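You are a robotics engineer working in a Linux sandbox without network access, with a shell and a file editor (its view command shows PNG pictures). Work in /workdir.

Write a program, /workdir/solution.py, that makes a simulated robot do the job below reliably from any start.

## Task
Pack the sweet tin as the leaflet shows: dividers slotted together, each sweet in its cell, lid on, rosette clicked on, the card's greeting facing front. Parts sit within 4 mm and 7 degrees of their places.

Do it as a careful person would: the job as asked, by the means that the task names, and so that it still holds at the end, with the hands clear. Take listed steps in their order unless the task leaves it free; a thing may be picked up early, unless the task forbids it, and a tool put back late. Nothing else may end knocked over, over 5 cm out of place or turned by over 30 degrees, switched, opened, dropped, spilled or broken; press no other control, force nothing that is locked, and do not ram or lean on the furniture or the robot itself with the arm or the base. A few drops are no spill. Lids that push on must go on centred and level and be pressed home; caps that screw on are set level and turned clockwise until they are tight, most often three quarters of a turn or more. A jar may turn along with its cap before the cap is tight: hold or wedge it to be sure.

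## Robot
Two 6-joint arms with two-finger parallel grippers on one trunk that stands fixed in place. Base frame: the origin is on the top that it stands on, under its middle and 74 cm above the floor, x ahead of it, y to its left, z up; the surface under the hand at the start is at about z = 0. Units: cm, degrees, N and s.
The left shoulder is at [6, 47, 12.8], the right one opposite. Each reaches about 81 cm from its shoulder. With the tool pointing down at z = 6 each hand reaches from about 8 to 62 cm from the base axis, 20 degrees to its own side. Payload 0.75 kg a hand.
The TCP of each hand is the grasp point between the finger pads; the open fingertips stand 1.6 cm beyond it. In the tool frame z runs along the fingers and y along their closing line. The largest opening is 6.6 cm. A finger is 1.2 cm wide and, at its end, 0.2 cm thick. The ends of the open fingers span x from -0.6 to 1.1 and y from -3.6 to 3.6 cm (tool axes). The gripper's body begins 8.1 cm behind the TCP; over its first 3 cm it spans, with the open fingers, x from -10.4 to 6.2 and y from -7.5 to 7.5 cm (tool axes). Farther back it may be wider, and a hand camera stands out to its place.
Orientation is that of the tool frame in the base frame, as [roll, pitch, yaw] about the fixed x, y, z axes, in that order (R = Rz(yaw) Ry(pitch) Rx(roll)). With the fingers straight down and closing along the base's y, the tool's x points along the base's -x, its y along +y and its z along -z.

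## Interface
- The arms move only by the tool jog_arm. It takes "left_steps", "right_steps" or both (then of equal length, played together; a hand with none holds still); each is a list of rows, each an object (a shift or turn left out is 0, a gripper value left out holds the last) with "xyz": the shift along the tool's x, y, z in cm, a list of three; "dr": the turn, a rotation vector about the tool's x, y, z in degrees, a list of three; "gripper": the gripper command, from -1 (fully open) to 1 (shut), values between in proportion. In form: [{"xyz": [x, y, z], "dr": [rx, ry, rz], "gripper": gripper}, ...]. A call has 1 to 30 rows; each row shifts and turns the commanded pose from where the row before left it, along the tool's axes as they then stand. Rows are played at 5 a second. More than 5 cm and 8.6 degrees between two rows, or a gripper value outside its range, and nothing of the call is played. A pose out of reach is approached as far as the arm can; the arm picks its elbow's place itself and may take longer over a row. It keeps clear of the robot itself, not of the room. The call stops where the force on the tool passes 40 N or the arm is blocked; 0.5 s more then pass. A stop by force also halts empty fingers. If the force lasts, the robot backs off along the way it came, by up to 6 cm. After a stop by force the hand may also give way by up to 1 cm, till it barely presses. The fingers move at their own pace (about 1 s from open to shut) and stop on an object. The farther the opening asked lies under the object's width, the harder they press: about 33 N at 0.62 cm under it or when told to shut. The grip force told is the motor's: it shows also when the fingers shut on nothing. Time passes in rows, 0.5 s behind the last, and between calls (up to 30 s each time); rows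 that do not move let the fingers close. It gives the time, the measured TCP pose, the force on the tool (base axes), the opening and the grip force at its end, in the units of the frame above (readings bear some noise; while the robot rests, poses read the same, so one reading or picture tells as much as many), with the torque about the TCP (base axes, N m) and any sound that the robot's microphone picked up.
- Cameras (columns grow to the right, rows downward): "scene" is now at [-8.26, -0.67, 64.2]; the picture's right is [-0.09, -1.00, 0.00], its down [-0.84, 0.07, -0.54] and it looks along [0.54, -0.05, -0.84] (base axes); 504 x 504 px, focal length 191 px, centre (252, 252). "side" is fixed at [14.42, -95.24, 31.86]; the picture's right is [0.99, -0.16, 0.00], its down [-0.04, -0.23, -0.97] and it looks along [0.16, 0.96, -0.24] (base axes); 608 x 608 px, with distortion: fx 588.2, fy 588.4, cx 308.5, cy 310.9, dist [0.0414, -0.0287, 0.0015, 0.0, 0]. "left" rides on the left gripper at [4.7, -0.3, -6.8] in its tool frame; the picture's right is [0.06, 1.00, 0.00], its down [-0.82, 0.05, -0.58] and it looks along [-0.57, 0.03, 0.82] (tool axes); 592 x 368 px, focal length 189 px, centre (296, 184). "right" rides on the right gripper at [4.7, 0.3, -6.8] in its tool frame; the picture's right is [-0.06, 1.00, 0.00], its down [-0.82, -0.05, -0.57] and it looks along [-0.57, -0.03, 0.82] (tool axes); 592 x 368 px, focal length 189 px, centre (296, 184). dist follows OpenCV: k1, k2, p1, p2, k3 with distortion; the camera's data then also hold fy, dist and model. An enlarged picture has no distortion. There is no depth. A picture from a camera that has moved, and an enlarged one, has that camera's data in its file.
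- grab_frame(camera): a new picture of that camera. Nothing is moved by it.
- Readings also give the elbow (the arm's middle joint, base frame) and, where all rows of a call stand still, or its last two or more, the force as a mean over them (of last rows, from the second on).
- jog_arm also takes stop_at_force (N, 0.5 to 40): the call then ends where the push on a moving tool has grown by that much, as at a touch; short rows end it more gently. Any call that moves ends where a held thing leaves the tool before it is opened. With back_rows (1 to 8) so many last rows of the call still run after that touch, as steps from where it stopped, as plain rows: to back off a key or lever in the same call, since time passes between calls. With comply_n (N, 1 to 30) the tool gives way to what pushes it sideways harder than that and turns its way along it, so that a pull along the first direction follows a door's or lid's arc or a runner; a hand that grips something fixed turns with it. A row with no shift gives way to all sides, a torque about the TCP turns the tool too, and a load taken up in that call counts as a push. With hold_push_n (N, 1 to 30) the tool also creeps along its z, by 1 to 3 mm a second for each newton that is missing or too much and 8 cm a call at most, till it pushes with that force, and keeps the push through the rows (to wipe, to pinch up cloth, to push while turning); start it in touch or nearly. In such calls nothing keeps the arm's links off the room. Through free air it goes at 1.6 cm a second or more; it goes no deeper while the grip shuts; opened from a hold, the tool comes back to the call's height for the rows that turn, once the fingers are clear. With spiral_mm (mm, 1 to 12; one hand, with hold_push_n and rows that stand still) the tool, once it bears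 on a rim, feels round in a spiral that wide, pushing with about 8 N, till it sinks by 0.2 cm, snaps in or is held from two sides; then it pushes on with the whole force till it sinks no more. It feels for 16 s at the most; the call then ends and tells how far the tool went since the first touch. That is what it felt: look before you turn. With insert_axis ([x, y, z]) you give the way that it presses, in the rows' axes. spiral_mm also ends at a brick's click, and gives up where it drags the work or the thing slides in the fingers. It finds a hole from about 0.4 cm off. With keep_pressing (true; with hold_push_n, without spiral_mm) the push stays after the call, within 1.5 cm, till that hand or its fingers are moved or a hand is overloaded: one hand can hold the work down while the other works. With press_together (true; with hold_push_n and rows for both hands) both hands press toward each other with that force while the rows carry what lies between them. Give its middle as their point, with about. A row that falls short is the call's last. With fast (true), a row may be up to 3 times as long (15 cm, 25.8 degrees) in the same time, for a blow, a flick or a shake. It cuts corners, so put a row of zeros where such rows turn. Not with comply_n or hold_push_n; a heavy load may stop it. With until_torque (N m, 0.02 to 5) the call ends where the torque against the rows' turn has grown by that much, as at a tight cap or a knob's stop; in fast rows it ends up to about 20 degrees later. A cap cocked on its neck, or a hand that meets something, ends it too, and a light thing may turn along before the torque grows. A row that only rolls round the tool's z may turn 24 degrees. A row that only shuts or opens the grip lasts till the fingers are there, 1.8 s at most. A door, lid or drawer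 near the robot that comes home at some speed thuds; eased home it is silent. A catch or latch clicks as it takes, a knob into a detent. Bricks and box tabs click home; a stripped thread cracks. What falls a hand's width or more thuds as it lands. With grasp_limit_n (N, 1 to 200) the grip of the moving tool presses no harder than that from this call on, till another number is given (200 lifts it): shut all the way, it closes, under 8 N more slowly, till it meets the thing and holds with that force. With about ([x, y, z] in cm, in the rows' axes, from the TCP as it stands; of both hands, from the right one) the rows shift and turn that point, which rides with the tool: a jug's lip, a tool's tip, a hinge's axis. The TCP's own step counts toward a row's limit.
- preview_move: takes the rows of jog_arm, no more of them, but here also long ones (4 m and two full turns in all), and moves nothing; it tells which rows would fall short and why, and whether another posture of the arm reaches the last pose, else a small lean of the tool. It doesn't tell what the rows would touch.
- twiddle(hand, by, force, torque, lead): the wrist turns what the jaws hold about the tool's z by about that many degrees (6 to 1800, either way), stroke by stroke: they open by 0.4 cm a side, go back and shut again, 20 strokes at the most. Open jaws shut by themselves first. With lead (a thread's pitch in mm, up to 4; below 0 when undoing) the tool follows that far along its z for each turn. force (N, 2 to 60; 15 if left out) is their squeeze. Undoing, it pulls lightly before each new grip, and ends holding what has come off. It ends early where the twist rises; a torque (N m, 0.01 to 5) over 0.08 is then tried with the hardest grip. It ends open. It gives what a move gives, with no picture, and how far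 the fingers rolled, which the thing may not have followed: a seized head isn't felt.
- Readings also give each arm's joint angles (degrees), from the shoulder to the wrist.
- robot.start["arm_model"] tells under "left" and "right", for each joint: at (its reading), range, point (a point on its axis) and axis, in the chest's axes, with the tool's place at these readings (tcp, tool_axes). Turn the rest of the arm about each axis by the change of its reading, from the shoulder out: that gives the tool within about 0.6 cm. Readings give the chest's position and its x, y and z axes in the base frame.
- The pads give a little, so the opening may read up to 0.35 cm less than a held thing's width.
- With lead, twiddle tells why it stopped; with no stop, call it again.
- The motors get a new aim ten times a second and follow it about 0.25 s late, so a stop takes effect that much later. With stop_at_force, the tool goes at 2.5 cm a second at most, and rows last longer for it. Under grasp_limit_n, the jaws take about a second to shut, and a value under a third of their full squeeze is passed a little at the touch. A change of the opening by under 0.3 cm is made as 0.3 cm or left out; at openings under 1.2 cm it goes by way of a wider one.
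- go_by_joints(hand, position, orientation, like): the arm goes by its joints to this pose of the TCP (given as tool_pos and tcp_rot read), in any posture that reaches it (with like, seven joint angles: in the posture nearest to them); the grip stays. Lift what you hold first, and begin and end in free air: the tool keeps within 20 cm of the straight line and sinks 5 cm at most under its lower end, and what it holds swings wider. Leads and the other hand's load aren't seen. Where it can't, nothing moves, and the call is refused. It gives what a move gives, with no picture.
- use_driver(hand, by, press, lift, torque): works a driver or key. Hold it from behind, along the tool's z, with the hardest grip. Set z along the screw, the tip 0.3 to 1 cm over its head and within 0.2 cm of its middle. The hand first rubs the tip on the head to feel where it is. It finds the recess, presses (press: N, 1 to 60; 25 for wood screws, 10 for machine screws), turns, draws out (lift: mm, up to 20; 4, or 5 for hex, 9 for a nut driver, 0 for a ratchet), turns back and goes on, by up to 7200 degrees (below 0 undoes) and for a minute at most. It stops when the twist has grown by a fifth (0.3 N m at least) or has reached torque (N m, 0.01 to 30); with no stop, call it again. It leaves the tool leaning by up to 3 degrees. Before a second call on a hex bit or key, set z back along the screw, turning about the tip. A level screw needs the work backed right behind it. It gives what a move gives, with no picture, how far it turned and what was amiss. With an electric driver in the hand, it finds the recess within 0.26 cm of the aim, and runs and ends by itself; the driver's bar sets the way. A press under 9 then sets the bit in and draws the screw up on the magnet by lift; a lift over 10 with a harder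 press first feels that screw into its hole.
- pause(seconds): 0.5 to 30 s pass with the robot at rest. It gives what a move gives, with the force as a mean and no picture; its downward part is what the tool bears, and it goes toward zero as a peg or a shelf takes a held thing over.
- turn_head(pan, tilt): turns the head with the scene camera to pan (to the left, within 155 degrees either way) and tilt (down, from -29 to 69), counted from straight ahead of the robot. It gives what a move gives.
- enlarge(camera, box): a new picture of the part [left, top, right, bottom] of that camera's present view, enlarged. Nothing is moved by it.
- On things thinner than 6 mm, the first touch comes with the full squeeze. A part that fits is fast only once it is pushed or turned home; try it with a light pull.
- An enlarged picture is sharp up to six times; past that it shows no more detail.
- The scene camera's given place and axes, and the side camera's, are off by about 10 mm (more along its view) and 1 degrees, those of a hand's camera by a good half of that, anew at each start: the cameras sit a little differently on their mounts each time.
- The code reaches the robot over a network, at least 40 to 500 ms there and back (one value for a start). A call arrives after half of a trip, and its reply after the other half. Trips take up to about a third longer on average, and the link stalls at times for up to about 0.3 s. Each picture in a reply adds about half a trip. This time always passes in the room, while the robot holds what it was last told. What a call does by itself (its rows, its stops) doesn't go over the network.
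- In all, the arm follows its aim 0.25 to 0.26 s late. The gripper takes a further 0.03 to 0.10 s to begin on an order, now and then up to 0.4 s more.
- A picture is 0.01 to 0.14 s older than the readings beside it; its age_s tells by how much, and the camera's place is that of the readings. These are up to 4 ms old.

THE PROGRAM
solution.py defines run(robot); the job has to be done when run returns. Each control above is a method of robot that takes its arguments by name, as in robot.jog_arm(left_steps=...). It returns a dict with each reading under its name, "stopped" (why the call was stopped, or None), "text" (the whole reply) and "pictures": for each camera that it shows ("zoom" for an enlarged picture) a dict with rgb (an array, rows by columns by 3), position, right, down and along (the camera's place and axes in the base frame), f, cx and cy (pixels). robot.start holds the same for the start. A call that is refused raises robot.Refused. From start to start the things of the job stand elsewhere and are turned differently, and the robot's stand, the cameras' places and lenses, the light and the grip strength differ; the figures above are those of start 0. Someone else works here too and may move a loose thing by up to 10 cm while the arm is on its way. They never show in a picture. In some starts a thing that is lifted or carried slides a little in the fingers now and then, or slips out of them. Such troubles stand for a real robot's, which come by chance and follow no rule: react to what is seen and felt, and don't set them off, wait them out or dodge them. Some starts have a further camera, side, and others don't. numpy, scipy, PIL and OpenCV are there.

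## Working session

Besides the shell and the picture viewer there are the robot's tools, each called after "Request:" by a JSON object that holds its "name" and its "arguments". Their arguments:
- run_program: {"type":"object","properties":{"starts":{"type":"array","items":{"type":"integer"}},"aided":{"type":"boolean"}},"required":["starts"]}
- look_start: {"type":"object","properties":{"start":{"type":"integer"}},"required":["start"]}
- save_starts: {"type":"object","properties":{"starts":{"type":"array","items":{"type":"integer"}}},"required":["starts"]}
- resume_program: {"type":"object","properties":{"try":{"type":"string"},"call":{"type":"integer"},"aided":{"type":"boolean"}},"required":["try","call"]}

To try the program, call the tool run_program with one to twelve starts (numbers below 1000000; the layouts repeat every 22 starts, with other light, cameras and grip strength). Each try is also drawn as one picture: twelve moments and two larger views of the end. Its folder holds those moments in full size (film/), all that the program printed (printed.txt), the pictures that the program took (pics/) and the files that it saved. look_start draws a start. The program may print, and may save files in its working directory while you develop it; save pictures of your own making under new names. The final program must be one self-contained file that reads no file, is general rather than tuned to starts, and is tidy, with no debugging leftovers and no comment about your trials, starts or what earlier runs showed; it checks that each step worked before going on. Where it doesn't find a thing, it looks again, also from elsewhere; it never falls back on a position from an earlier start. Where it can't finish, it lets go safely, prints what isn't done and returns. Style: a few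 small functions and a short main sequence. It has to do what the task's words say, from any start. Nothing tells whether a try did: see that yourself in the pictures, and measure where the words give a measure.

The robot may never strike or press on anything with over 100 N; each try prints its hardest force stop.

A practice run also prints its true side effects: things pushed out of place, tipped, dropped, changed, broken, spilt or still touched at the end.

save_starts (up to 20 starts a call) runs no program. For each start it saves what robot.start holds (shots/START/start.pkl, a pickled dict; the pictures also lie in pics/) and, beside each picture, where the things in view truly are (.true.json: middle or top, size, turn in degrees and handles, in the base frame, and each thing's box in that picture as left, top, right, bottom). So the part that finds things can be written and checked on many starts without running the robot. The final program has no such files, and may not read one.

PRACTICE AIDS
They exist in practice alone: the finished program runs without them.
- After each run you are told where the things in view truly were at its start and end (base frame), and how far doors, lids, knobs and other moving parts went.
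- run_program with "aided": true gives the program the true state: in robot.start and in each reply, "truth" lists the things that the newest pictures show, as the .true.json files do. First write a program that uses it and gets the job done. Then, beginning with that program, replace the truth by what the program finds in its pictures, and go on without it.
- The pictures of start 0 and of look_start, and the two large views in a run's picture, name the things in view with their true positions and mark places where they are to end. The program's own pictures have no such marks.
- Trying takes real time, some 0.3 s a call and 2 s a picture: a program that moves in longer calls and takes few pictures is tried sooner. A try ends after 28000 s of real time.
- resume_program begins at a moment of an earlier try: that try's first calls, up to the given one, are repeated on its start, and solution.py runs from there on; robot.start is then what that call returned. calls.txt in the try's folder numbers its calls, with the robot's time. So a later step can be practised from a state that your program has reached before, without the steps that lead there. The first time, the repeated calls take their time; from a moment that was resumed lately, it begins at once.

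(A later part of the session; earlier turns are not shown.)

```bash
cd /workdir; cat src/d_things.py
```

```text
# ---------------------------------------------------------------- the things of the job

TRAY, PADS = 0.4, np.array([0.41, 0, 1.1])


def blend(rgb, *mixes, margin=2):
    """A score that is above zero for a colour where all these mixes of red, green and blue are."""
    return ((rgb @ np.transpose(mixes).astype(np.float32)).min(-1) - margin) / (rgb.sum(-1) + 30)


def pinch(x, z, yaw=0., tilt=0., roll=0.):
    """The tool's pose when the ends of its pads pinch at that place on a thing."""
    return pose(x, 0, z, rz=yaw) @ pose(rx=roll) @ hand(0, 0, 0, 0, tilt) @ pose(*-PADS)


class Thing:
    """Colour and shape of a thing, in a frame at the middle of its underside with x along it."""
    rest_height, oblong, squeeze, details, blends_in, roughness = 0., True, 200, (), True, 0.05
    label, label_side, lookout, push, spiral, leeway, plainness = None, (0, -1, 0), None, 0, 0, 0.33, 1.
    fittings, hitches, drop, last_bit, sound = (), (), 0., 0.5, ''

    def shows(self, points, eye):
        """Which points of the silhouette can be told by colour."""
        return np.ones(len(points), bool)

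    def stands(self, views, T):
        """Whether the thing, with its silhouette at T, is upright."""
        return True

    def ends(self, inner, outer):
        """How plainly the thing ends between these colours, taken in steps outward across its edge."""
        inner, outer = self.colour(inner), self.colour(outer)
        return np.where((inner > 0) & (outer < 0), inner - outer, 0)

    def footprint(self, points):
        """Where, seen from above, the thing's colour is to be and where not."""
        return abs(self.beyond(points) + 0.15) < 0.3, abs(abs(self.beyond(points)) - 1.6) < 0.4

    def beyond(self, points):
        """How far points lie outside the thing's outline, seen from above."""
        return (abs(points[..., :2]) - np.divide(self.extent, 2)).max(-1)

    def distance(self, points):
        beside, above = self.beyond(points), points[..., 2] - self.height
        return np.where((beside > 0) & (above > 0), np.hypot(beside, above), np.maximum(beside, above))


class Fingers(Thing):
    def __init__(self, opening):
        self.opening = opening

    @staticmethod
    def colour(rgb):
        return np.minimum(62 - rgb.max(-1), 3 * (15 - np.ptp(rgb, axis=-1))) / (rgb.max(-1) + 40)

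    def parts(self, eye):
        blade = np.array([[1.517, 1.639, -1.6], [0.901, 0.18, 1.6], [0.901, 0, 1.61], [-0.082, 0, 1.59],
                          [-1.545, 0.4, -2.4]]) + [0, self.opening / 2, 0]
        return [blade, blade * [1, -1, 1]]

    def shows(self, points, eye):
        return points[:, 2] > -1.5

    def sweep(self, width):
        """Points along the edges of both fingers, from their ends up, as they close to that width."""
        return np.vstack([box([-0.08 - 0.33 * up, 0.9 + 0.19 * up],
                              np.outer([-0.5, 0.5], np.linspace(width, self.opening + 0.36 + 0.92 * up, 5)).ravel(), [1.6 - up])
                          for up in np.arange(0, 4, 0.15)])


class Tin(Thing):
    name, extent, height, floor, wall, map_height = 'tin', (22.6, 17.1), 4.57, 0.6, 0.29, 4.4
    width, opening, release = wall, 2., 1.7
    label = box(np.arange(-4, 4, 0.1), [-extent[1] / 2], np.arange(1.2, 3.8, 0.1))

    def __init__(self, *fittings):
        self.fittings = fittings

    @staticmethod
    def colour(rgb):
        return blend(rgb, (1, -1.1, 0), (1, 0, -1.4))

    @staticmethod
    def ink(rgb):
        return blend(rgb, (0, 0.75, -1), (1, -1, 0))

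    def parts(self, eye):
        (x, y), walls = np.divide(self.extent, 2), []
        for s in (-1, 1):
            walls += [box([s * x, s * (x - self.wall)], [-y, y], [self.floor * (s * eye[0] < x), self.height]),
                      box([-x, x], [s * y, s * (y - self.wall)], [self.floor * (s * eye[1] < y), self.height])]
        return walls

    def shows(self, points, eye):
        across = (abs(points[:, :2]) - np.divide(self.extent, 2)).argmax(1)
        steep = abs(eye - points)[range(len(points)), across] > 0.33 * norm(eye - points, axis=1)
        return (points[:, 2] > self.height - 0.3) | (points[:, 2] > 0.1) & steep

    def distance(self, points):
        return np.maximum(super().distance(points), -self.wall - self.beyond(points))


class GlazedTin(Tin):
    """The tin as it shows through the lid's window."""
    name = 'tin under the lid'

    @staticmethod
    def colour(rgb):
        return blend(rgb, (1, -0.97, 0), (0, -0.78, 1))

    def shows(self, points, eye):
        return (points[:, 2] > self.height - 0.3) & (self.beyond(points) > -0.1)


class Divider(Thing):
    height, rest_height, map_height = 2.4, TRAY, 2.
    width, opening, release, last_bit = 0.2, 1.8, 1.1, 0.85
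    turns, play, heights = (0, 180), (0.3, 0.03, 0.02, 0.1, 0.3, 0.2), (4.4, 3.)
    hitches = [(0, 0, 1.2), (0, 0, 2.3), (0, 0, 1.1, 0, 6), (0, 0, 1.1, 0, -6), (0, 0, 2, 0, 11), (0, 0, 2, 0, -11)]
    lookout, rest, tolerance = hand(0, -1.6, 7.5, 90, -15), (0.1, 0.02, 0.5, 0, 1.5, 0.1), 0.12

    def __init__(self, name, length):
        self.name, self.extent = name, (length, 0.2)
        self.details = [box([s * length / 2 - 2, s * length / 2 + 2], [-1, 1], [0, 3.5]) for s in (-1, 1)]
        self.grasps = [pinch(4.2 - length / 2, 1.9, 0, tilt) for tilt in (0, 10, 20, -10)]

    @staticmethod
    def colour(rgb):
        return blend(rgb, (0, 0.76, -1), (1, -0.92, 0), (-1, 1.85, -1))

    def parts(self, eye):
        x = self.extent[0] / 2
        return [np.vstack([box([-x, x], [-0.1, 0.1], [0.2, 2.2]), box([0.2 - x, x - 0.2], [-0.1, 0.1], [0, 2.4])])]

    def footprint(self, points):
        beyond, beside = abs(points[..., 0]) - self.extent[0] / 2, abs(points[..., 1])
        return ((beyond < 0) & (beside < 0.25),
                (beyond < 0) & (abs(beside - 1.75) < 0.15) | (abs(beyond - 1.4) < 0.6) & (beside < 1.5))


class Grid(Thing):
    """The dividers that stand in the tin, known by their top edges."""
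    colour = staticmethod(Divider.colour)

    def __init__(self, dividers):
        self.bodies = bodies(dividers)

    def parts(self, eye):
        return self.bodies

    def shows(self, points, eye):
        return points[:, 2] > Tin.floor + Divider.height - 0.05


class Lid(Thing):
    name, rest_height, map_height = 'lid', TRAY, 1.7
    turns, label, label_side = (0,), box(np.arange(-1.5, 1.6, 0.1), [6., 6.2, 6.4], [1.7, 2.]), (0, 0, 1)
    extent, rim, bar, plate, knob, height, slot = (23.45, 17.95), 1.33, 0.33, 1.2, 3., 3.8, 6.2
    width, opening, release, push, seat, leeway = 2.2, 4., 1.5, 28, 3.6, 1.
    play, heights, tolerance = (0.1, 0.1, 0.1, 1, 1, 1), (3., 1.5), 0.1
    grasps, rest = [pinch(0, 2, yaw) for yaw in range(0, 360, 45)], (0.2, 0.2, 0.4, 1.5, 1.5, 0.5)

    @staticmethod
    def colour(rgb):
        glint = (rgb[..., :2].min(-1) - 220) / 300
        return np.maximum(blend(rgb, (0.36, 0.34, -1), (-1, 1.7, 0)), glint)

    @staticmethod
    def ink(rgb):
        return blend(rgb, (0.3, 0.3, -1))

    def shows(self, points, eye):
        return abs(self.beyond(points) + 0.7) > 0.6

    def parts(self, eye):
        (x, y), bars = np.divide(self.extent, 2), []
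        for s in (-1, 1):
            bars += [box([s * x, s * (x - self.bar)], [-y, y], [self.rim * (s * eye[0] < x), self.rim]),
                     box([-x, x], [s * y, s * (y - self.bar)], [self.rim * (s * eye[1] < y), self.rim])]
        return bars + [rings((1.1, self.plate), (1.1, self.knob - 0.1), (1., self.knob)),
                       rings((0.3, self.knob), (0.3, self.height - 0.1), (0.2, self.height)),
                       box([-1.8, 1.8], [self.slot - 0.45, self.slot + 0.45], [self.plate, 2.4])]


class ClosedTin(Lid):
    """The tin with its lid on, known by that lid."""
    name, rest_height, map_height = 'closed tin', 0., Lid.seat + Lid.rim

    def parts(self, eye):
        return [part + [0, 0, self.seat] for part in super().parts(eye)]


class Round(Thing):
    """A thing turned about its upright axis, given by pairs of radius and height."""
    oblong, turns, rest_height = False, range(0, 360, 15), TRAY

    def __init__(self, name, profile, mixes):
        self.name, self.profile, self.mixes = name, np.array(profile), mixes
        self.extent, self.height = (2 * self.profile[:, 0].max(),) * 2, self.profile[-1, 1]
        self.map_height = 0.8 * self.height + TRAY

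    def colour(self, rgb):
        return blend(rgb, *self.mixes)

    def parts(self, eye):
        return [rings(*self.profile)]

    def beyond(self, points):
        return norm(points[..., :2], axis=-1) - self.extent[0] / 2

    def footprint(self, points):
        return self.beyond(points) < -0.2, abs(self.beyond(points) - 1.1) < 0.4


class Sweet(Round):
    play, heights, tolerance, drop = (0.2, 0.03, 0.2, 0, 0, 0), (4.4, 1.), 0.15, 0.1
    width, opening, release, squeeze, blends_in = 3.5, 5., 0.6, 3, False
    grasps = [pinch(0, z, 0, tilt) for z in (2.6, 2.95) for tilt in (0, 10, 20, -10)]
    rest, middle, cup = (0.4, 0.4, 0.03, 0, 0, 0), 1.75, [(0, 0.1), (1.52, 0.1), (1.88, 1.4)]
    details = [box([-2.4, 2.4], [-2.4, 2.4], [1.5, 3])]

    def __init__(self, name, profile, mixes, garnish):
        super().__init__(name, profile, mixes)
        self.garnish = garnish

    def agreement(self, rgb):
        """How well colours go with the sweet itself, its garnish and its cup; walls may stand before it."""
        paper = blend(rgb, *PAPER, margin=0) > 0
        like = self.colour(rgb) > 0
        own = like & ~(paper & (rgb[..., 2] < 0.91 * rgb[..., 0]))
        other = np.where(like | (TIN.colour(rgb) > 0) | (LONG.colour(rgb) > 0), -0.25, -1)
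        return (np.where(own, 1, other), np.where(blend(rgb, *self.garnish) > 0, 8, -4 * like),
                np.where(paper & ~own, 0.45, np.minimum(other, -0.7)))

    def skin(self):
        """Points all over the sweet, from its middle; their normals times their areas; and their
        kinds: 0 for the sweet itself, 1 for the garnish on top and 2 for the paper cup."""
        line = np.vstack([self.cup, self.profile[self.profile[:, 1] > 1.4], [(0, self.height)]])
        run = np.r_[0, np.cumsum(norm(np.diff(line, axis=0), axis=1))]
        line = np.stack([np.interp(np.linspace(0, run[-1], 22), run, column) for column in line.T], 1)
        middles, steps = (line[1:] + line[:-1]) / 2, np.diff(line, axis=0)
        points = rings(*middles, count=16)
        normals = rings(*steps[:, ::-1] * [1, -1] * middles[:, :1] * 2 * np.pi / 16, count=16)
        kinds = np.where(middles[:, 1] < 1.45, 2, middles[:, 0] < 0.35).repeat(16)
        return points - [0, 0, self.middle], normals, kinds

    def stands(self, views, T):
        """An upright sweet shows its garnish on top, with its own colour round it."""
        top = apply(T, rings((0.15, self.height), (0.8, self.height - 0.15))).reshape(2, -1, 3)
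        for garnish, around in (view.colours(view.pixels(top)) for view in views):
            own = np.median(around, 0)
            if np.mean(self.colour(around) > 0) > 0.7 and np.median(norm(garnish - own, axis=1)) > 0.2 * norm(own):
                return True
        return False

    def shows(self, points, eye):
        return points[:, 2] > 1.65

    def ends(self, inner, outer):
        step = norm(inner - outer, axis=-1) / (norm(inner, axis=-1) + 30)
        sharp = (self.colour(inner) > 0) & (step > np.where(self.colour(outer) < 0, 0.1, 0.3))
        return step * sharp * (np.arange(sharp.shape[1]) < sharp.argmax(1)[:, None] + 7)


class Rosette(Round):
    play, heights, tolerance, drop = (0.1, 0.03, 0.1, 0, 0, 0), (2.5, 1.2), 0.1, 0.7
    width, opening, release, push, spiral, blends_in = 3.2, 4.8, 1.2, 26, 4, False
    grasps = [pinch(0, 0.9, 0, tilt) for tilt in (0, 10, 20)]
    rest, roughness, sound = (0.2, 0.2, 0.3, 0, 0, 0), 0.18, 'snap'
    details = [box([-2.4, 2.4], [-2.4, 2.4], [0, 2])]


class Card(Thing):
    name, extent, height, rest_height, map_height = 'card', (7., 0.2), 4.5, TRAY, 2.6
    width, opening, release, turns, plainness = 0.2, 1.4, 1.6, (0,), 0.8
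    play, heights, tolerance, drop, leeway = (0.05, 0.03, 0.05, 0.2, 0.3, 0.4), (3., 1.6), 0.1, 0.1, 0.26
    grasps = [pose(rz=turn) @ pinch(x, 3.6, 0, tilt) for turn in (0, 180) for x, tilt in ((-1, 0), (1, 12), (2.5, 25))]
    lookout, rest, hitches = hand(0, -0.5, 7.5, 90, -15), (0.4, 0.05, 0.2, 0.3, 1, 0.5), [(0, 0, 1.2)]
    details = [box([-4.7, 4.7], [-1, 1], [0, 5])]
    label = box(np.arange(-3, 3, 0.1), [-0.1], np.arange(0.3, 3.8, 0.1))

    @staticmethod
    def colour(rgb):
        glint = (rgb.min(-1) - 220) / 300
        return np.maximum(blend(rgb, (1, -0.905, 0), (0.1, -0.78, 1), (0.05, 0.86, -1), margin=0), glint)

    @staticmethod
    def ink(rgb):
        return blend(rgb, (1, -1.3, 0))

    def parts(self, eye):
        return [box(*np.outer(self.extent, [-0.5, 0.5]), [0, self.height])]

    def footprint(self, points):
        beyond, beside = abs(points[..., 0]) - self.extent[0] / 2, abs(points[..., 1])
        return (beyond < 0) & (beside < 0.5), abs(np.maximum(beyond, beside) - 2.2) < 0.4


BALL = [(1.75 * np.cos(a), 1.85 + 1.6 * np.sin(a)) for a in np.radians(np.arange(-20, 90, 15))]
DRUM = [(1.68, 1.2), (1.68, 2.9), (1.57, 3.12), (1.32, 3.22)]
PAPER = [(1, -0.94, 0), (-1, 1.2, 0), (0, 0.96, -1), (0, -0.7, 1)]
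SWEETS = {'R': Sweet('carrot barfi', DRUM, [(-0.09, 1, -0.91), (0.36, -1, 0.64), (1, -1.3, 0)], PAPER),
          'Y': Sweet('besan laddoo', BALL, [(1, -0.77, -1), (-1, 1.7, 0), (0, 0.62, -1)], [(1, -1.15, 0), (0, -0.5, 1), (0, 0.9, -1)]),
          'G': Sweet('pista peda', DRUM, [(-1, 0.98, 0), (0, 0.68, -1)], [(0, -0.9, 1), (1, -0.88, 0), (-1, 1.1, 0)]),
          'W': Sweet('coconut laddoo', BALL, [(1, -0.91, 0), (0, 1.1, -1), (-0.75, 0, 1)], [(1, -1.5, 0), (0, -1, 1)])}
ROSETTE = Rosette('rosette', [(1.62, 0), (1.62, 1.05), (1.52, 1.35), (0.4, 1.85)], [(1, -1.15, 0), (0, 0.7, -1)])
TIN, CLOSED_TIN, LID, CARD = Tin(), ClosedTin(), Lid(), Card()
LONG, SHORT = Divider('long divider', 21.8), Divider('short divider', 16.3)
FREE, ON_TABLE = (2, 2, 2, 5, 5, 5), (2, 2, 0, 0, 0, 5)
```

```bash
cd /workdir; cat src/c_vision.py src/e_cameras.py
```

```text
# ---------------------------------------------------------------- seeing

class View:
    """A picture, the place of its camera, and the first row in which the robot may hide things."""

    def __init__(self, picture, place, gains=1.):
        self.rgb, self.f, self.place = (picture['rgb'] * gains).astype(np.float32, order='C'), picture['f'], place
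        self.centre = np.array([picture['cx'], picture['cy']]) - 0.5
        self.size, self.robot_row = np.array(self.rgb.shape[1::-1]), 0

    def project(self, points):
        """Pixels of points given in the camera's frame."""
        return self.centre + self.f * points[..., :2] / np.maximum(points[..., 2:], 0.3)

    def pixels(self, points):
        return self.project(apply(inv(self.place), points))

    def takes_in(self, point):
        return (abs(self.pixels(point) - self.size / 2) < self.size / 2).all()

    def colours(self, pixels):
        return sample(self.rgb, pixels)


def sample(image, pixels):
    return cv2.remap(image, pixels.astype(np.float32), None, cv2.INTER_LINEAR)


def read_place(picture):
    return frame(picture['position'], np.transpose([picture['right'], picture['down'], picture['along']]))


def box(xs, ys, zs):
    return np.array([[x, y, z] for x in xs for y in ys for z in zs], float)


def rings(*radii_and_heights, count=28):
    turn = np.linspace(0, 2 * np.pi, count, endpoint=False)
    return np.vstack([np.c_[r * np.cos(turn), r * np.sin(turn), 0 * turn + z] for r, z in radii_and_heights])


def bodies(things):
    """The convex bodies, in the room, of things at their poses."""
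    return [apply(T, part) for thing, T in things for part in thing.parts(np.zeros(3))]


def in_front(points, near=0.8):
    """The corners of a convex body, cut off just before the lens."""
    ahead = points[:, 2] > near
    a, b = points[ahead][:, None], points[~ahead][None]
    cuts = a + (b - a) * (near - a[..., 2:]) / (b[..., 2:] - a[..., 2:])
    return np.vstack([points[ahead], cuts.reshape(-1, 3)])


def outline(view, parts, T, covers=()):
    """Points (in the thing's frame) along the silhouette of convex parts at T, their outward normals,
    and the number of the straight edge of each. What lies over covers (convex bodies) is left out."""
    to_camera = inv(view.place) @ T
    bodies = [apply(to_camera, p) for p in parts] + [apply(inv(view.place), c) for c in covers]
    hulls, points, normals, edges = [], [np.zeros((0, 3))], [np.zeros((0, 2))], [np.zeros(0, int)]
    for k, corners in enumerate(map(in_front, bodies)):
        if len(corners) < 3:
            continue
        corners = corners[cv2.convexHull(view.project(corners).astype(np.float32), returnPoints=False)[:, 0]]
        start = view.project(corners)
        side = np.roll(start, -1, 0) - start
        length = norm(side, axis=1) + 1e-9
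        normal = side[:, ::-1] * [1, -1] / length[:, None]
        hulls.append((k, normal, (start * normal).sum(1)))
        if k < len(parts):
            run = np.r_[0, np.cumsum(length)]
            at = np.arange(1.5, run[-1], 3)
            e = np.searchsorted(run, at) - 1
            a, b, t = corners[e], np.roll(corners, -1, 0)[e], ((at - run[e]) / length[e])[:, None]
            wa, wb = (1 - t) / a[:, 2:], t / b[:, 2:]
            points.append((a * wa + b * wb) / (wa + wb))
            normals.append(normal[e])
            edges.append(1000 * k + e)
    points, normals, edges = np.vstack(points), np.vstack(normals), np.concatenate(edges)
    pixels = view.project(points)
    free = ((pixels > 4) & (pixels < view.size - 5)).all(1)
    for k, normal, level in hulls:
        free[free] = (edges[free] // 1000 == k) | (((pixels + normals)[free] @ normal.T - level).max(1) > 1)
    return apply(inv(to_camera), points[free]), normals[free], edges[free]


def robot_black(rgb, level=58):
    return (rgb.max(-1) < level) & (np.ptp(rgb, axis=-1) < 11)


def find_edges(view, pixels, normals, thing, reach):
    """How far along each normal the thing ends (NaN if not within reach), and if the robot hides it."""
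    steps = np.arange(-reach - 3.5, reach + 3.6, 0.5)
    rgb = view.colours(pixels[:, None] + normals[:, None] * steps[:, None])
    fall, rows = thing.ends(rgb[:, :-6], rgb[:, 6:]), np.arange(len(pixels))
    merit = np.minimum(fall, 0.6 * fall.max(1, keepdims=True)) * (1.5 - abs(steps[3:-3]) / (reach + 2))
    at = np.argmax(merit + 0.05 * fall, 1) + 3
    for _ in range(2):
        at = np.clip(at, 4, len(steps) - 5)
        window = rgb[rows[:, None], at[:, None] + np.arange(-4, 5)]
        contrast = window[:, :1] - window[:, -1:]
        share = ((window - window[:, -1:]) * contrast).sum(2) / ((contrast ** 2).sum(2) + 1e-6)
        offset = steps[at] - 2.25 + 0.5 * np.clip(share, 0, 1).sum(1)
        at = np.round(2 * (offset - steps[0])).astype(int)
    found, hidden = fall.max(1) > 0, np.zeros(len(pixels), bool)
    if not isinstance(thing, Fingers):
        hidden = np.where(found, robot_black(window[:, -1]), robot_black(rgb[:, len(steps) // 2], 100))
        hidden &= pixels[:, 1] + found * offset * normals[:, 1] > view.robot_row
    return np.where(found & ~hidden, offset, np.nan), hidden


class Trace:
    """A thing's silhouette at T in one picture, and where edges are found up to slack cm from it.

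    The points of a long straight edge err alike, so they share the weight of a few; weights have one
    column for the edges that tell the thing's x and one for its y."""

    def __init__(self, view, thing, T, covers, slack):
        eye = (inv(T) @ view.place)[:3, 3]
        points, normals, edges = outline(view, thing.parts(eye), T, covers)
        used = thing.shows(points, eye)
        points, normals, edges = points[used], normals[used], edges[used]
        reach = np.clip(round(max(slack, thing.roughness) * view.f / norm(eye)), 2, 80)
        pixels, offset, hidden = view.pixels(apply(T, points)), np.zeros(0), np.zeros(0, bool)
        if used.any():
            offset, hidden = find_edges(view, pixels, normals, thing, reach)
        moves = [abs(((view.pixels(apply(T, points + step)) - pixels) * normals).sum(1)) for step in np.eye(3)[:2] / 10]
        weights = np.eye(2)[np.argmax(moves, 0)] / np.hypot(1, np.bincount(edges, ~hidden)[edges] / 10)[:, None]
        found = np.isfinite(offset)
        self.view, self.scale, self.seen, self.weight = view, reach / 2, (~hidden).sum(), weights[~hidden].sum(0)
        self.points, self.normals, self.weights = points[found], normals[found], weights[found]
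        self.levels = ((pixels * normals).sum(1) + offset)[found]

    def misses(self, T):
        return ((self.view.pixels(apply(T, self.points)) * self.normals).sum(1) - self.levels) / self.scale


class Fit:
    """The pose near guess at which a thing's silhouette lies best on the pictures.

    spread is the doubt about the guess (cm and degrees, in the thing's frame), slack how far (cm)
    edges are looked for at first; quality is the share of the silhouette in sight that was found,
    and shares are the same for the edges that tell its x and for those that tell its y."""

    def __init__(self, views, thing, guess, spread, slack=1., covers=(), pivot=(0, 0, 0)):
        x, spread, members = np.zeros(6), np.maximum(spread, 1e-3) * 3., (thing, *thing.fittings)
        self.pose, self.quality, self.shares, self.seen, self.doubt = guess, 0., np.zeros(2), 0, spread

        def moved(x):
            return guess @ pose(*pivot) @ pose(*x) @ inv(pose(*pivot))

        def misses(x):
            T = moved(x)
            return np.concatenate([trace.misses(T) for trace in traces])

        for share in (1, 1, 0.7, 0.4, 0.2, 0.1, 0, 0):
            traces = []
            for member in members:
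                rest = [*covers, *bodies((other, self.pose) for other in members if other is not member)]
                traces += [Trace(view, member, self.pose, rest, share * slack) for view in views]
            weights, self.seen = np.concatenate([t.weights for t in traces]), sum(t.seen for t in traces)
            if len(weights) < 8:
                return
            x, information = least_squares(misses, x, spread, 1., weights.sum(1))
            self.pose = moved(x)
        self.traces = traces  #D
        found, in_sight = weights[abs(misses(x)) < 1.3].sum(0), sum(t.weight for t in traces)
        self.quality, self.shares = found.sum() / in_sight.sum() / thing.plainness, found / (in_sight + 2)
        self.doubt = np.sqrt(np.diag(inv(information + np.diag(1 / spread ** 2))))


def label_share(views, thing, T):
    """How much of the thing's label shows its ink with the thing at T; NaN if no view faces it."""
    shares = []
    for view in views:
        eye = (inv(T) @ view.place)[:3, 3] - thing.label.mean(0)
        rgb = view.colours(view.pixels(apply(T, thing.label)[None]))[0]
        if eye @ thing.label_side > 0.2 * norm(eye) and robot_black(rgb).mean() < 0.3:
            shares.append(np.mean(thing.ink(rgb) > 0))
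    return np.mean(shares) if shares else np.nan


def right_way_round(views, thing, T):
    """T or T turned half round, whichever has the label on the side where the pictures show it."""
    if thing.label is None:
        return T
    ways = [T, T @ pose(rz=180)]
    return ways[np.argmax(np.nan_to_num([label_share(views, thing, way) for way in ways], nan=0.04))]


def colour_map(views, colour, middle, half, height, cell):
    """Seen from above, at that height: 1 where that colour shows, -1 where another does, else 0."""
    xs, ys = (np.arange(m - h, m + h, cell) for m, h in zip(middle, half))
    points = np.stack([*np.meshgrid(xs, ys), np.full((len(ys), len(xs)), height)], -1)
    marks, nearest = np.zeros(points.shape[:2], np.float32), np.full(points.shape[:2], np.inf)
    for view in views:
        rgb, far = view.colours(view.pixels(points)), norm(points - view.place[:3, 3], axis=-1)
        shown = ~robot_black(rgb) & (far <= nearest)
        marks[shown], nearest[shown] = np.sign(colour(rgb))[shown], far[shown]
    return points, marks


def search(views, thing, middle, half, avoid=(), cell=0.2, most=8, least=0.25, lift=0.):
    """Poses in a region, lift cm above the thing's usual height and the likeliest first, at which its
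    colour fills its footprint."""
    margin = thing.extent[0] / 2 + 2
    points, marks = colour_map(views, thing.colour, middle, np.add(half, margin), thing.map_height + lift, cell)
    for T, extent in avoid:
        marks[(abs(apply(inv(T), points)[..., :2]) < np.divide(extent, 2)).all(-1)] = -1
    span = np.arange(-int(margin / cell), int(margin / cell) + 1) * cell
    grid = np.stack([*np.meshgrid(span, span), np.zeros((len(span), len(span)))], -1)
    yaws = np.arange(0, 180, 3) if thing.extent[0] != thing.extent[1] else [0]
    scores = []
    for yaw in yaws:
        inside, around = thing.footprint(apply(pose(rz=-yaw), grid))
        kernel = (inside / inside.sum() - around / around.sum()) / 2
        scores.append(cv2.filter2D(marks, -1, kernel.astype(np.float32), borderType=cv2.BORDER_CONSTANT))
    best, turn = np.max(scores, 0), np.argmax(scores, 0)
    best[(abs(points[..., :2] - middle) > half).any(-1)] = 0
    found = []
    while len(found) < most and best.max() > least:
        at = np.unravel_index(best.argmax(), best.shape)
        found.append(pose(*points[at][:2], thing.rest_height + lift, rz=yaws[turn[at]]))
        best[(abs(apply(inv(found[-1]), points)[..., :2]) < np.maximum(np.divide(thing.extent, 2), 2)).all(-1)] = 0
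    return found


def sharpness(views, body, T):
    """The share of the silhouette of a convex body at T along which the pictures show an edge."""
    steps = [[0]]
    for view in views:
        points, normals, _ = outline(view, [body], T)
        across = np.linspace(-0.3, 0.3, 5)[:, None] * view.f / norm((T - view.place)[:3, 3])
        if len(points):
            rgb = view.colours(view.pixels(apply(T, points))[:, None] + normals[:, None] * across)
            rgb = rgb[~robot_black(rgb).any(1)]
            steps.append((norm(rgb[:, 2:] - rgb[:, :-2], axis=-1) / (norm(rgb[:, 1:-1], axis=-1) + 30)).max(1))
    return np.mean(np.concatenate(steps) > 0.15)


def lie(views, sweet, near, floor, things):
    """How a sweet lies whose middle is about at near, among things and over a floor of that height: the pose
    of that middle, with z along the sweet's axis, and a score: the area (cm2) by which its colours agree with
    the pictures, times the sharpness of its outline. Other sweets of its kind are blotted out."""
    views = [view for view in views if view.takes_in(near)] or views[:1]
    charts = [(np.dstack(sweet.agreement(view.rgb)) * ~robot_black(view.rgb)[..., None]).astype(np.float32) for view in views]
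    for view, chart in zip(views, charts):
        for T in (T for thing, T in things if thing is sweet):
            corners = view.pixels(apply(T, rings((1.9, 0.8), (1.9, sweet.height + 0.1))))
            cv2.fillConvexPoly(chart, cv2.convexHull(corners.astype(np.int32)), (0, 0, 0))
    (points, normals, kinds), random = sweet.skin(), np.random.default_rng(0)
    middles, axes = near + random.normal(size=(2400, 3)) * [0.8, 0.8, 1.2], random.normal(size=(2400, 3))
    for noise in np.geomspace(0.6, 0.04, 12):
        axes /= norm(axes, axis=1)[:, None]
        middles[:, 2] = np.clip(middles[:, 2], floor + 1.45, 5.8)
        turns = Rotation.from_euler('ZY', np.c_[np.arctan2(axes[:, 1], axes[:, 0]), np.arccos(axes[:, 2])]).as_matrix()
        spots = middles[:, None] + points @ turns.transpose(0, 2, 1)
        score = 8 * np.min([thing.distance(apply(inv(T), middles)) - 1.1 for thing, T in things], 0).clip(max=0)
        for view, chart in zip(views, charts):
            rays = view.place[:3, 3] - middles
            rays *= norm(view.place[:3, 3] - near) ** 2 / norm(rays, axis=1)[:, None] ** 3
            areas = np.maximum(np.einsum('ni,nij->nj', rays, turns) @ normals.T, 0)
            score += (areas * sample(chart, view.pixels(spots))[:, range(len(kinds)), kinds]).sum(1) / len(views)
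        best = np.argsort(-score)[:60]
        found, area = frame(middles[best[0]], turns[best[0]]), score[best[0]]
        middles, axes = (a[best].repeat(12, 0) + noise * random.normal(size=(720, 3)) for a in (middles, axes))
    return found, area * sharpness(views, points, found)


# ---------------------------------------------------------------- cameras and their calibration

class Camera:
    """The head's camera or, with arm, that hand's."""

    def __init__(self, robot, arm=None):
        self.robot, self.arm, self.name = robot, arm, arm.side if arm else 'scene'
        self.levelling, self.gains, self.wide = np.eye(4), np.ones(3), None

    def view(self, picture):
        if self.arm is None:
            return View(picture, self.levelling @ read_place(picture), self.gains)
        view = View(picture, self.arm.tool @ self.arm.mount, self.gains)
        view.robot_row = view.pixels(apply(self.arm.tool, box([1.2], [-3.5, 3.5], [1.7])))[:, 1].min()
        return view

    def look(self):
        self.wide = self.view(self.robot.grab_frame(camera=self.name)['pictures'][self.name])
        return self.wide

    def balance(self, view, tin):
        """Sets the colour gains by the cream floor of the empty tin."""
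        floor = apply(tin, box(np.arange(-8, 8, 0.5), np.arange(-5, 5, 0.5), [TIN.floor]))
        rgb = view.colours(view.pixels(floor[None]))[0] / self.gains
        rgb = rgb[(rgb.min(1) > 90) & (rgb.max(1) < 248)]
        if len(rgb) > 30:
            self.gains = np.array([1.01, 1, 0.895]) / np.median(rgb / rgb[:, 1:2], 0)

    def zoom(self, points):
        """An enlarged picture that takes in these points, as they lay in the last wide one."""
        pixels, size = self.wide.pixels(points), self.wide.size
        low, high = np.clip(pixels.min(0), 0, size), np.clip(pixels.max(0), 0, size)
        span = np.round(size * np.clip(((high - low) / size).max(), 1 / 6, 0.9))
        corner = np.clip(np.round((low + high - span) / 2), 0, size - span)
        reply = self.robot.enlarge(camera=self.name, box=np.r_[corner, corner + span].astype(int).tolist())
        return self.view(reply['pictures']['zoom'])

    def study(self, thing, T):
        """A wide picture, and enlarged ones of the thing's fine parts."""
        return [self.look()] + [self.zoom(apply(T, detail)) for detail in thing.details]

    def zoom_on(self, thing, T, margin=2.):
        corners = np.vstack(thing.parts(np.zeros(3)))
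        return self.zoom(apply(T, box(*np.c_[corners.min(0) - margin, corners.max(0) + margin])))


def best_fit(views, thing, guess, spread, slack=1., covers=(), pivot=(0, 0, 0), enough=0.85, also=()):
    """A fit from the guess or, if that is not good enough, the best from poses round it as well."""
    shifts, fits = 0.5 * slack * np.eye(3)[np.array(spread[:3]) > 0.12], []
    for shift in [np.zeros(3), *shifts, *-shifts, *also]:
        fits.append(Fit(views, thing, guess @ pose(*shift), spread, slack, covers, pivot))
        if fits[-1].quality > enough and fits[-1].seen > 40:
            break
    return max(fits, key=lambda fit: fit.quality * min(fit.seen, 40) + (fit is fits[0]))


def on_table(T):
    return pose(T[0, 3], T[1, 3], rz=heading(T))


def fit_mount(arm, view):
    """How the camera sits on the hand, going by the outline of the fingers; None if that is not clear."""
    fit = best_fit([view], Fingers(arm.opening), view.place @ inv(MOUNTS[arm.side]), (0.5, 0.5, 0.5, 0.12, 0.12, 0.12), 1.1)
    return twist(inv(fit.pose) @ view.place @ inv(MOUNTS[arm.side])) if fit.quality > 0.85 else None


def fit_joint_offsets(arm, mount, tin, sightings):
    """Sets the arm's base and joint offsets so that it sees the tin where it is, from every posture."""

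    def misses(x):
        arm.base = pose(*arm.shoulder) @ pose(x[0], x[1], x[2], rz=x[3]) @ pose(*-arm.shoulder)
        arm.offsets, arm.mount = np.r_[0, x[4:9]], pose(*x[9:]) @ pose(*mount) @ MOUNTS[arm.side]
        return np.concatenate([twist(inv(tin) @ arm.true_pose(q) @ arm.mount @ seen) / np.hypot(doubt, floor)
                               for q, seen, doubt in sightings])

    floor = np.array([0.05, 0.05, 0.05, 0.15, 0.15, 0.15])
    spread = np.array([1.5, 1.5, 0.15, 2, 1.5, 1.5, 3, 2, 2, 0.04, 0.04, 0.04, 0.15, 0.15, 0.15])
    x = least_squares(misses, np.zeros(15), spread, 1e3)[0]
    return misses(least_squares(misses, x, spread, 4.)[0])
```

```bash
cd /workdir; cat src/a_geometry.py src/b_arm.py; cat exp_drop.py dev/exp_drop.py 2>/dev/null | head -80; cat dev/exp_full.py
```

```text
from contextlib import suppress

import cv2
import numpy as np
from scipy.spatial.transform import Rotation

inv, norm = np.linalg.inv, np.linalg.norm


class Trouble(Exception):
    """A step did not work out."""


# ---------------------------------------------------------------- geometry (cm, degrees)

def pose(x=0., y=0., z=0., rx=0., ry=0., rz=0.):
    T = np.eye(4)
    T[:3, :3] = cv2.Rodrigues(np.radians([rx, ry, rz]).astype(float))[0]
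    T[:3, 3] = x, y, z
    return T


def twist(T):
    return np.r_[T[:3, 3], Rotation.from_matrix(T[:3, :3]).as_rotvec(degrees=True)]


def frame(position, axes):
    return pose(*position, *Rotation.from_matrix(axes).as_rotvec(degrees=True))


def heading(T):
    return np.degrees(np.arctan2(T[1, 0], T[0, 0]))


def wrap(angle, period=360):
    return (angle + period / 2) % period - period / 2


def apply(T, points):
    return np.asarray(points, float) @ T[:3, :3].T + T[:3, 3]


def raised(T, height):
    return pose(z=height) @ T


def hand(x, y, z, yaw=0., tilt=0.):
    """Fingers down, camera looking toward yaw; a tilt swings the fingers to the camera's side."""
    return pose(x, y, z, rz=yaw) @ pose(ry=180 + tilt)


def least_squares(residual, x, spread, scale, weights=1.):
    """Robust Gauss-Newton with a prior of that spread about zero; gives x and its information."""
    x = np.array(x, float)
    for _ in range(3):
        r = residual(x)
        J = np.stack([(residual(x + 1e-3 * e) - r) / 1e-3 for e in np.eye(len(x))], 1)
        weight = weights / (1 + (r / scale) ** 2) ** 2
        information = J.T @ (J * weight[:, None])
        x -= np.linalg.solve(information + np.diag(1 / spread ** 2), J.T @ (r * weight) + x / spread ** 2)
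    return x, information


# ---------------------------------------------------------------- arms

JOINTS = [0, 1, 3, 4, 5, 6]
MOUNTS = {'left': pose(4.71, -0.28, -6.85, -28.088, -26.431, 83.65),
          'right': pose(4.71, 0.28, -6.85, -26.87, -28.525, 90.236)}
FULL_OPENING = 6.6


def row(step):
    return {'xyz': step[:3].tolist(), 'dr': step[3:].tolist()}


class Arm:
    """One arm: kinematics with learnt joint offsets, and moves that make up for joint friction."""

    def __init__(self, robot, side):
        self.robot, self.side, self.reply = robot, side, robot.start
        model, chest = robot.start['arm_model'][side], np.array(robot.start['chest position'])
        self.zero = np.array(model['at'])[JOINTS]
        self.limits = np.array(model['range'])[JOINTS]
        self.pivots = np.array(model['point'])[JOINTS] + chest
        self.axes = np.array(model['axis'])[JOINTS]
        self.axes /= norm(self.axes, axis=1)[:, None]
        self.tool_at_zero = frame(model['tcp'] + chest, np.transpose(model['tool_axes']))
        self.shoulder, self.sign = self.pivots[1], np.sign(self.pivots[1, 1])
        self.base, self.offsets, self.mount = np.eye(4), np.zeros(6), MOUNTS[side]
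        self.lag_trim, self.camera = np.zeros((3, 6)), Camera(robot, self)
        self.q, self.command, self.load, self.heard = self.zero, None, None, ''
        self.take(robot.start)
        self.last_held = 0., self.tool[:3, 3]

    def forward(self, q):
        """Tool pose and Jacobian for joint angles q."""
        T, axes, pivots = np.eye(4), [], []
        for axis, pivot, turn in zip(self.axes, self.pivots, q - self.zero):
            axes.append(T[:3, :3] @ axis)
            pivots.append(apply(T, pivot))
            link = pose(0, 0, 0, *axis * turn)
            link[:3, 3] = pivot - link[:3, :3] @ pivot
            T = T @ link
        T = T @ self.tool_at_zero
        return T, np.vstack([np.radians(np.cross(axes, T[:3, 3] - pivots)).T, np.transpose(axes)])

    def inverse(self, T, q):
        """Joint angles near q for the tool pose T; None where there are none."""
        for _ in range(25):
            now, J = self.forward(q)
            error = np.r_[T[:3, 3] - now[:3, 3], twist(T @ inv(now))[3:]]
            if abs(error).max() < 2e-3:
                return q
            step = np.linalg.solve(J.T @ J + 1e-5 * np.eye(6), J.T @ error)
            q = q + step * min(1, 20 / abs(step).max())
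        return None

    def true_pose(self, q):
        return self.base @ self.forward(q + self.offsets)[0]

    @property
    def tool(self):
        return self.true_pose(self.q)

    def joints_for(self, T):
        """Joint readings that put the tool at T, with the elbow up; None if out of reach."""
        T = inv(self.base) @ T
        wrist = apply(T, [0, 0, -20]) - self.shoulder
        if norm(wrist) > 59.8:
            return None
        bearing = np.degrees(np.arctan2(wrist[1], wrist[0]))
        roll = wrap(heading(T @ pose(rz=90)) - 90 - bearing)
        sense = np.sign(self.axes[0, 2])
        q = self.inverse(T, np.array([sense * bearing, 15, 70, 0, 95, -sense * roll]))
        if q is None:
            return None
        q = q - self.offsets
        q[5] = wrap(q[5])
        return q if (q > self.limits[:, 0] + 3).all() and (q < self.limits[:, 1] - 3).all() else None

    def effort(self, T):
        """How awkward the pose T is for this arm: about 0 at ease, 100 and more out of reach."""
        stretch = norm(apply(inv(self.base) @ T, [0, 0, -20]) - self.shoulder)
        out = T[:2, 3] - self.shoulder[:2]
        turn = abs(wrap(heading(T @ pose(rz=90)) - 90 - np.degrees(np.arctan2(out[1], out[0]))))
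        return (100 * (stretch > 59.5 or turn > 165) + 0.5 * max(0, stretch - 56) + turn / 360
                + turn / 30 * (norm(out) < 19))

    def reaches(self, *poses):
        """Whether the hand, open as it is, can pass through these poses without meeting the robot itself."""
        goals = [self.joints_for(T) for T in poses]
        if any(q is None for q in goals):
            return False
        self.anchor()
        path = self.route(goals[0], 12) + goals[1:]
        commands = [self.command] + [self.forward(q + self.lag(q, np.zeros(6, int)))[0] for q in path]
        rows = [row(twist(inv(A) @ B)) for A, B in zip(commands, commands[1:])]
        return 'fall short' not in self.robot.preview_move(**{self.side + '_steps': rows})['text']

    def lag(self, q, ways):
        """How far the command has to lead each joint that moves in its way (-1, 0 or 1)."""
        reach = norm(self.forward(q)[0][:2, 3] - self.shoulder[:2])
        sag = np.array([0, -0.35 - 0.021 * reach, -0.4, 0, 0, 0])
        friction = np.array([0.13, 0.5 + 0.011 * reach, 0.45, 0.2, 0.22, 0.2])
        trim = np.where(ways == 0, self.lag_trim[[1, -1]].mean(0), self.lag_trim[ways, range(6)])
        return sag + ways * friction + trim

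    def take(self, reply):
        """Keeps the readings of a reply."""
        self.reply, self.heard = reply, self.heard + str(reply.get('heard') or '')
        read = frame(reply[self.side + '_tool_pos'],
                     Rotation.from_euler('xyz', reply[self.side + '_tcp_rot'], degrees=True).as_matrix())
        coarse = np.array(reply[self.side + '_joint angles'])[JOINTS]
        fine = self.inverse(read, coarse)
        self.q = coarse if fine is None else fine
        self.opening = reply[self.side + '_grip_width']

    def jog(self, rows, **options):
        self.take(self.robot.jog_arm(**{self.side + '_steps': rows}, **options))
        stopped = self.reply['stopped']
        if self.load is not None:
            self.last_held = self.reply['time'], self.tool[:3, 3]
        if stopped or 'out of reach' in self.reply['text']:
            self.command = None
            if stopped and 'left the tool' in stopped:
                self.load = None
            raise Trouble('the %s arm fell short: %s' % (self.side, stopped or 'out of reach'))

    def anchor(self):
        """Where the commanded pose is not known, commands the one at which the hand rests."""
        if self.command is not None:
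            return
        T = self.forward(self.q + self.lag(self.q, np.zeros(6, int)))[0]
        angles = Rotation.from_matrix(T[:3, :3]).as_euler('xyz', degrees=True)
        self.take(self.robot.go_by_joints(hand=self.side, position=T[:3, 3].tolist(), orientation=angles.tolist(),
                                          like=list(self.reply[self.side + '_joint angles'])))
        self.command = T

    def play(self, path):
        """Runs through these joint angles and leaves no joint pulling; gives each joint's last way."""
        self.anchor()
        ways, mark, commands = np.zeros(6, int), self.q, []
        for q in path:
            moved = abs(q - mark) > 0.025
            ways, mark = np.where(moved, np.sign(q - mark), ways).astype(int), np.where(moved, q, mark)
            commands.append(self.forward(q + self.lag(q, ways))[0])
        commands += commands[-1:] * 3 + [self.forward(path[-1] + self.lag(path[-1], 0 * ways))[0]]
        rows = []
        for T in commands:
            step = twist(inv(self.command) @ T)
            parts = int(max(norm(step[:3]) / 4.9, norm(step[3:]) / 8.4)) + 1
            for k in range(parts, 0, -1):
                part = twist(inv(self.command) @ T) / k
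                rows.append(row(part))
                self.command = self.command @ pose(*part)
        for first in range(0, len(rows), 30):
            self.jog(rows[first:first + 30])
        return ways

    def route(self, goal, pace):
        """Joint angles along a sweep round the shoulder to goal, at most pace cm a row."""
        ends = [self.true_pose(q)[:3, 3] - self.shoulder for q in (self.q, goal)]
        polar = np.array([[norm(p[:2]), np.arctan2(p[1], p[0]), p[2]] for p in ends])
        rows = int(1.3 * max(norm(ends[1] - ends[0]) / pace, abs(goal - self.q)[3:].max() / 2 / pace)) + 1
        path = []
        for t in np.arange(1, rows) / rows:
            t -= 0.3 * np.sin(2 * np.pi * t) / (2 * np.pi)
            q = self.q + t * (goal - self.q)
            radius, bearing, height = polar[0] + t * (polar[1] - polar[0])
            T = self.true_pose(q)
            T[:3, 3] = self.shoulder + [radius * np.cos(bearing), radius * np.sin(bearing), height]
            exact = self.inverse(inv(self.base) @ T, q + self.offsets)
            path.append(q if exact is None else exact - self.offsets)
        return path + [goal]

    def move(self, T, pace=4., within=None, tries=5):
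        """Goes to T; with within (cm), corrects until it is that near or bears on something."""
        goal = self.joints_for(T)
        if goal is None:
            raise Trouble('the %s hand cannot reach %s' % (self.side, T[:3, 3].round(1)))
        ways = self.play(self.route(goal, pace))
        for _ in range(tries if within else 0):
            if self.reply[self.side + '_ft_force'][2] > 5 and (self.tool - T)[2, 3] > 0.1:
                break
            self.lag_trim[ways, range(6)] += np.clip(0.5 * (goal - self.q), -0.2, 0.2)
            miss = twist(inv(T) @ self.tool)
            if max(norm(miss[:3]), norm(miss[3:]) / 5) < within:
                break
            ways = self.play([goal])
        if norm((self.tool - T)[:3, 3]) > 1.5:
            self.command = None
            raise Trouble('something is in the way of the %s hand' % self.side)

    def rise(self, height, pace=1.):
        """Goes up, also where the commanded pose is not known; at full stretch it draws in as well."""
        T = raised(self.tool, height)
        for _ in range(15):
            if self.joints_for(raised(T, 0.5)) is None:
                T[:2, 3] += 0.01 * (self.shoulder - T[:3, 3])[:2]
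        if self.command is None:
            rows = int(height / pace) + 1
            self.jog([row(np.r_[(inv(self.tool) @ raised(T, 0.5))[:3, 3] / rows, 0, 0, 0])] * rows)
        else:
            self.move(T, pace)

    def press(self, force, spiral=0):
        """Pushes straight down with that force, with spiral (mm) feeling for a hole."""
        self.command, seeking = None, {'spiral_mm': spiral} if spiral else {}
        self.take(self.robot.jog_arm(**{self.side + '_steps': [{}] * 15}, hold_push_n=force, **seeking))
        self.anchor()

    def travel(self, T, height):
        """Goes to T with the TCP at least that high on the way, and gently if it holds something."""
        if self.tool[2, 3] < height - 0.5 and norm((self.tool - T)[:2, 3]) > 2:
            self.rise(height - self.tool[2, 3], 2.)
        self.move(T, 4. if self.load is None else 2.)

    def park(self):
        x, y, z = (26, 40, 22) if self.load is None else (28, 36, 12)
        T = hand(x, y * self.sign, z, -20 * self.sign)
        if norm((self.tool - T)[:3, 3]) > 4:
            self.travel(T, 8)

    def grip(self, opening, force=200):
        """Sets the opening (0 shuts on whatever is between the fingers) and gives what it reads."""
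        if opening == 0 or abs(opening - self.opening) > 0.15:
            self.jog([{'gripper': float(1 - 2 * opening / FULL_OPENING)}, {}], grasp_limit_n=force)
        return self.opening
from dbg import *
from exp_full import keep_lies
def snap(bench,arm,spot,tag):
    V=look_round(bench,arm,np.array(spot)); pickle.dump([(v.rgb.clip(0,255).astype(np.uint8),v.f,v.centre,v.place) for v in V],open(f'close_{tag}.pkl','wb'))
    return V
def main(robot):
    b=go_on(robot,'041_start89',18); rng=np.random.default_rng(1); arm=b.arms[1]; ims=[]
    for k in range(6):
        b.survey(); S=b.find(ROSETTE)
        for lift in (2.5,4.4):
            if not S: b.seek(ROSETTE,lift); S=b.find(ROSETTE)
        print(k,[twist(T) for T in S])
        if not S: break
        e=plan(b,ROSETTE,S,STEPS[-2][1]); take(b,e.arm,ROSETTE,e.source,e.grasp); arm=e.arm
        arm.rise(3.)
        xy=[(36,-30),(30,-18),(38,-24),(36,-34),(33,-15),(24,-6)][k]; z=[3,10,10,10,10,10][k]
        arm.travel(hand(*xy,z+2,-20,rng.uniform(0,8)),11); arm.load=None
        arm.jog([row(np.array([0,1.5,0,0,0,0.]))|{'gripper':-1}]*4); arm.command=None
        arm.rise(3.); b.survey()
        g=search(b.views,ROSETTE,*TABLE,[(b.tin,np.add(LID.extent,1))]*(k<5),most=3,least=.05); g=min(g,key=lambda T:norm(T[:2,3]-xy)); print('landed',xy,twist(g))
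        V=snap(b,arm,g[:3,3]+[0,0,.8],k); ims+=[bgr(v,.5) for v in V]; mont(ims,3,'drops.png'); sys.stdout.flush()
from dbg import *
import re
def inject(robot,p):
    rng=np.random.default_rng(int(abs(robot.start['left_tool_pos'][0]*1000+robot.start['right_tool_pos'][1]*100))+len(robot.start['text']))
    carry=sol.carry; done=set()
    def new(bench,errand):
        arm=errand.arm; k=len(bench.packed)
        if not isinstance(errand.thing,Sweet) or k in done or rng.random()>p:
            done.add(k); return carry(bench,errand)
        done.add(k); arm.rise(2.,.7)
        for _ in range(50):
            xy=apply(bench.tin,[rng.uniform(-11,11),rng.uniform(-8,8),0]) if rng.random()<.65 else errand.source[:3,3]+rng.uniform(.1,.7)*((bench.tin@errand.goal)[:3,3]-errand.source[:3,3])
            T=pose(xy[0],xy[1],6.3,rz=heading(arm.tool@pose(rz=90))-90)@pose(ry=rng.uniform(-25,20),rx=rng.uniform(-10,10))@pose(rz=90-heading(arm.tool@pose(rz=90)))@pose(*-(arm.tool@arm.load)[:3,3])@arm.tool
            if arm.joints_for(T) is not None: break
        arm.travel(T,10); print('INJECT drop',errand.thing.name,xy.round(1))
        arm.load=None; arm.grip(5.)
        raise Trouble('injected drop')
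    sol.carry=new
def keep_lies():
    lie=sol.lie; n=[0]
    def new(views,sweet,near,floor,things):
        os.makedirs('fits',exist_ok=True); K=[keep(v) for v in views]; r=lie(views,sweet,near,floor,things)
        if len(views)>1 or r[1]>1:
            TR['n']+=1; pickle.dump((K,sweet.name,r[0],near,floor,[(t.name,T) for t,T in things],r[1]),open(f"fits/{TR['n']}.pkl",'wb')); print(f"  #{TR['n']} lie {len(views)} {r[1]:.1f}")
        return r
    sol.lie=new
def main(robot):
    trace(); checkpoints(robot); keep_lies()
    sol.run(robot)
    print('-'*2400)
```

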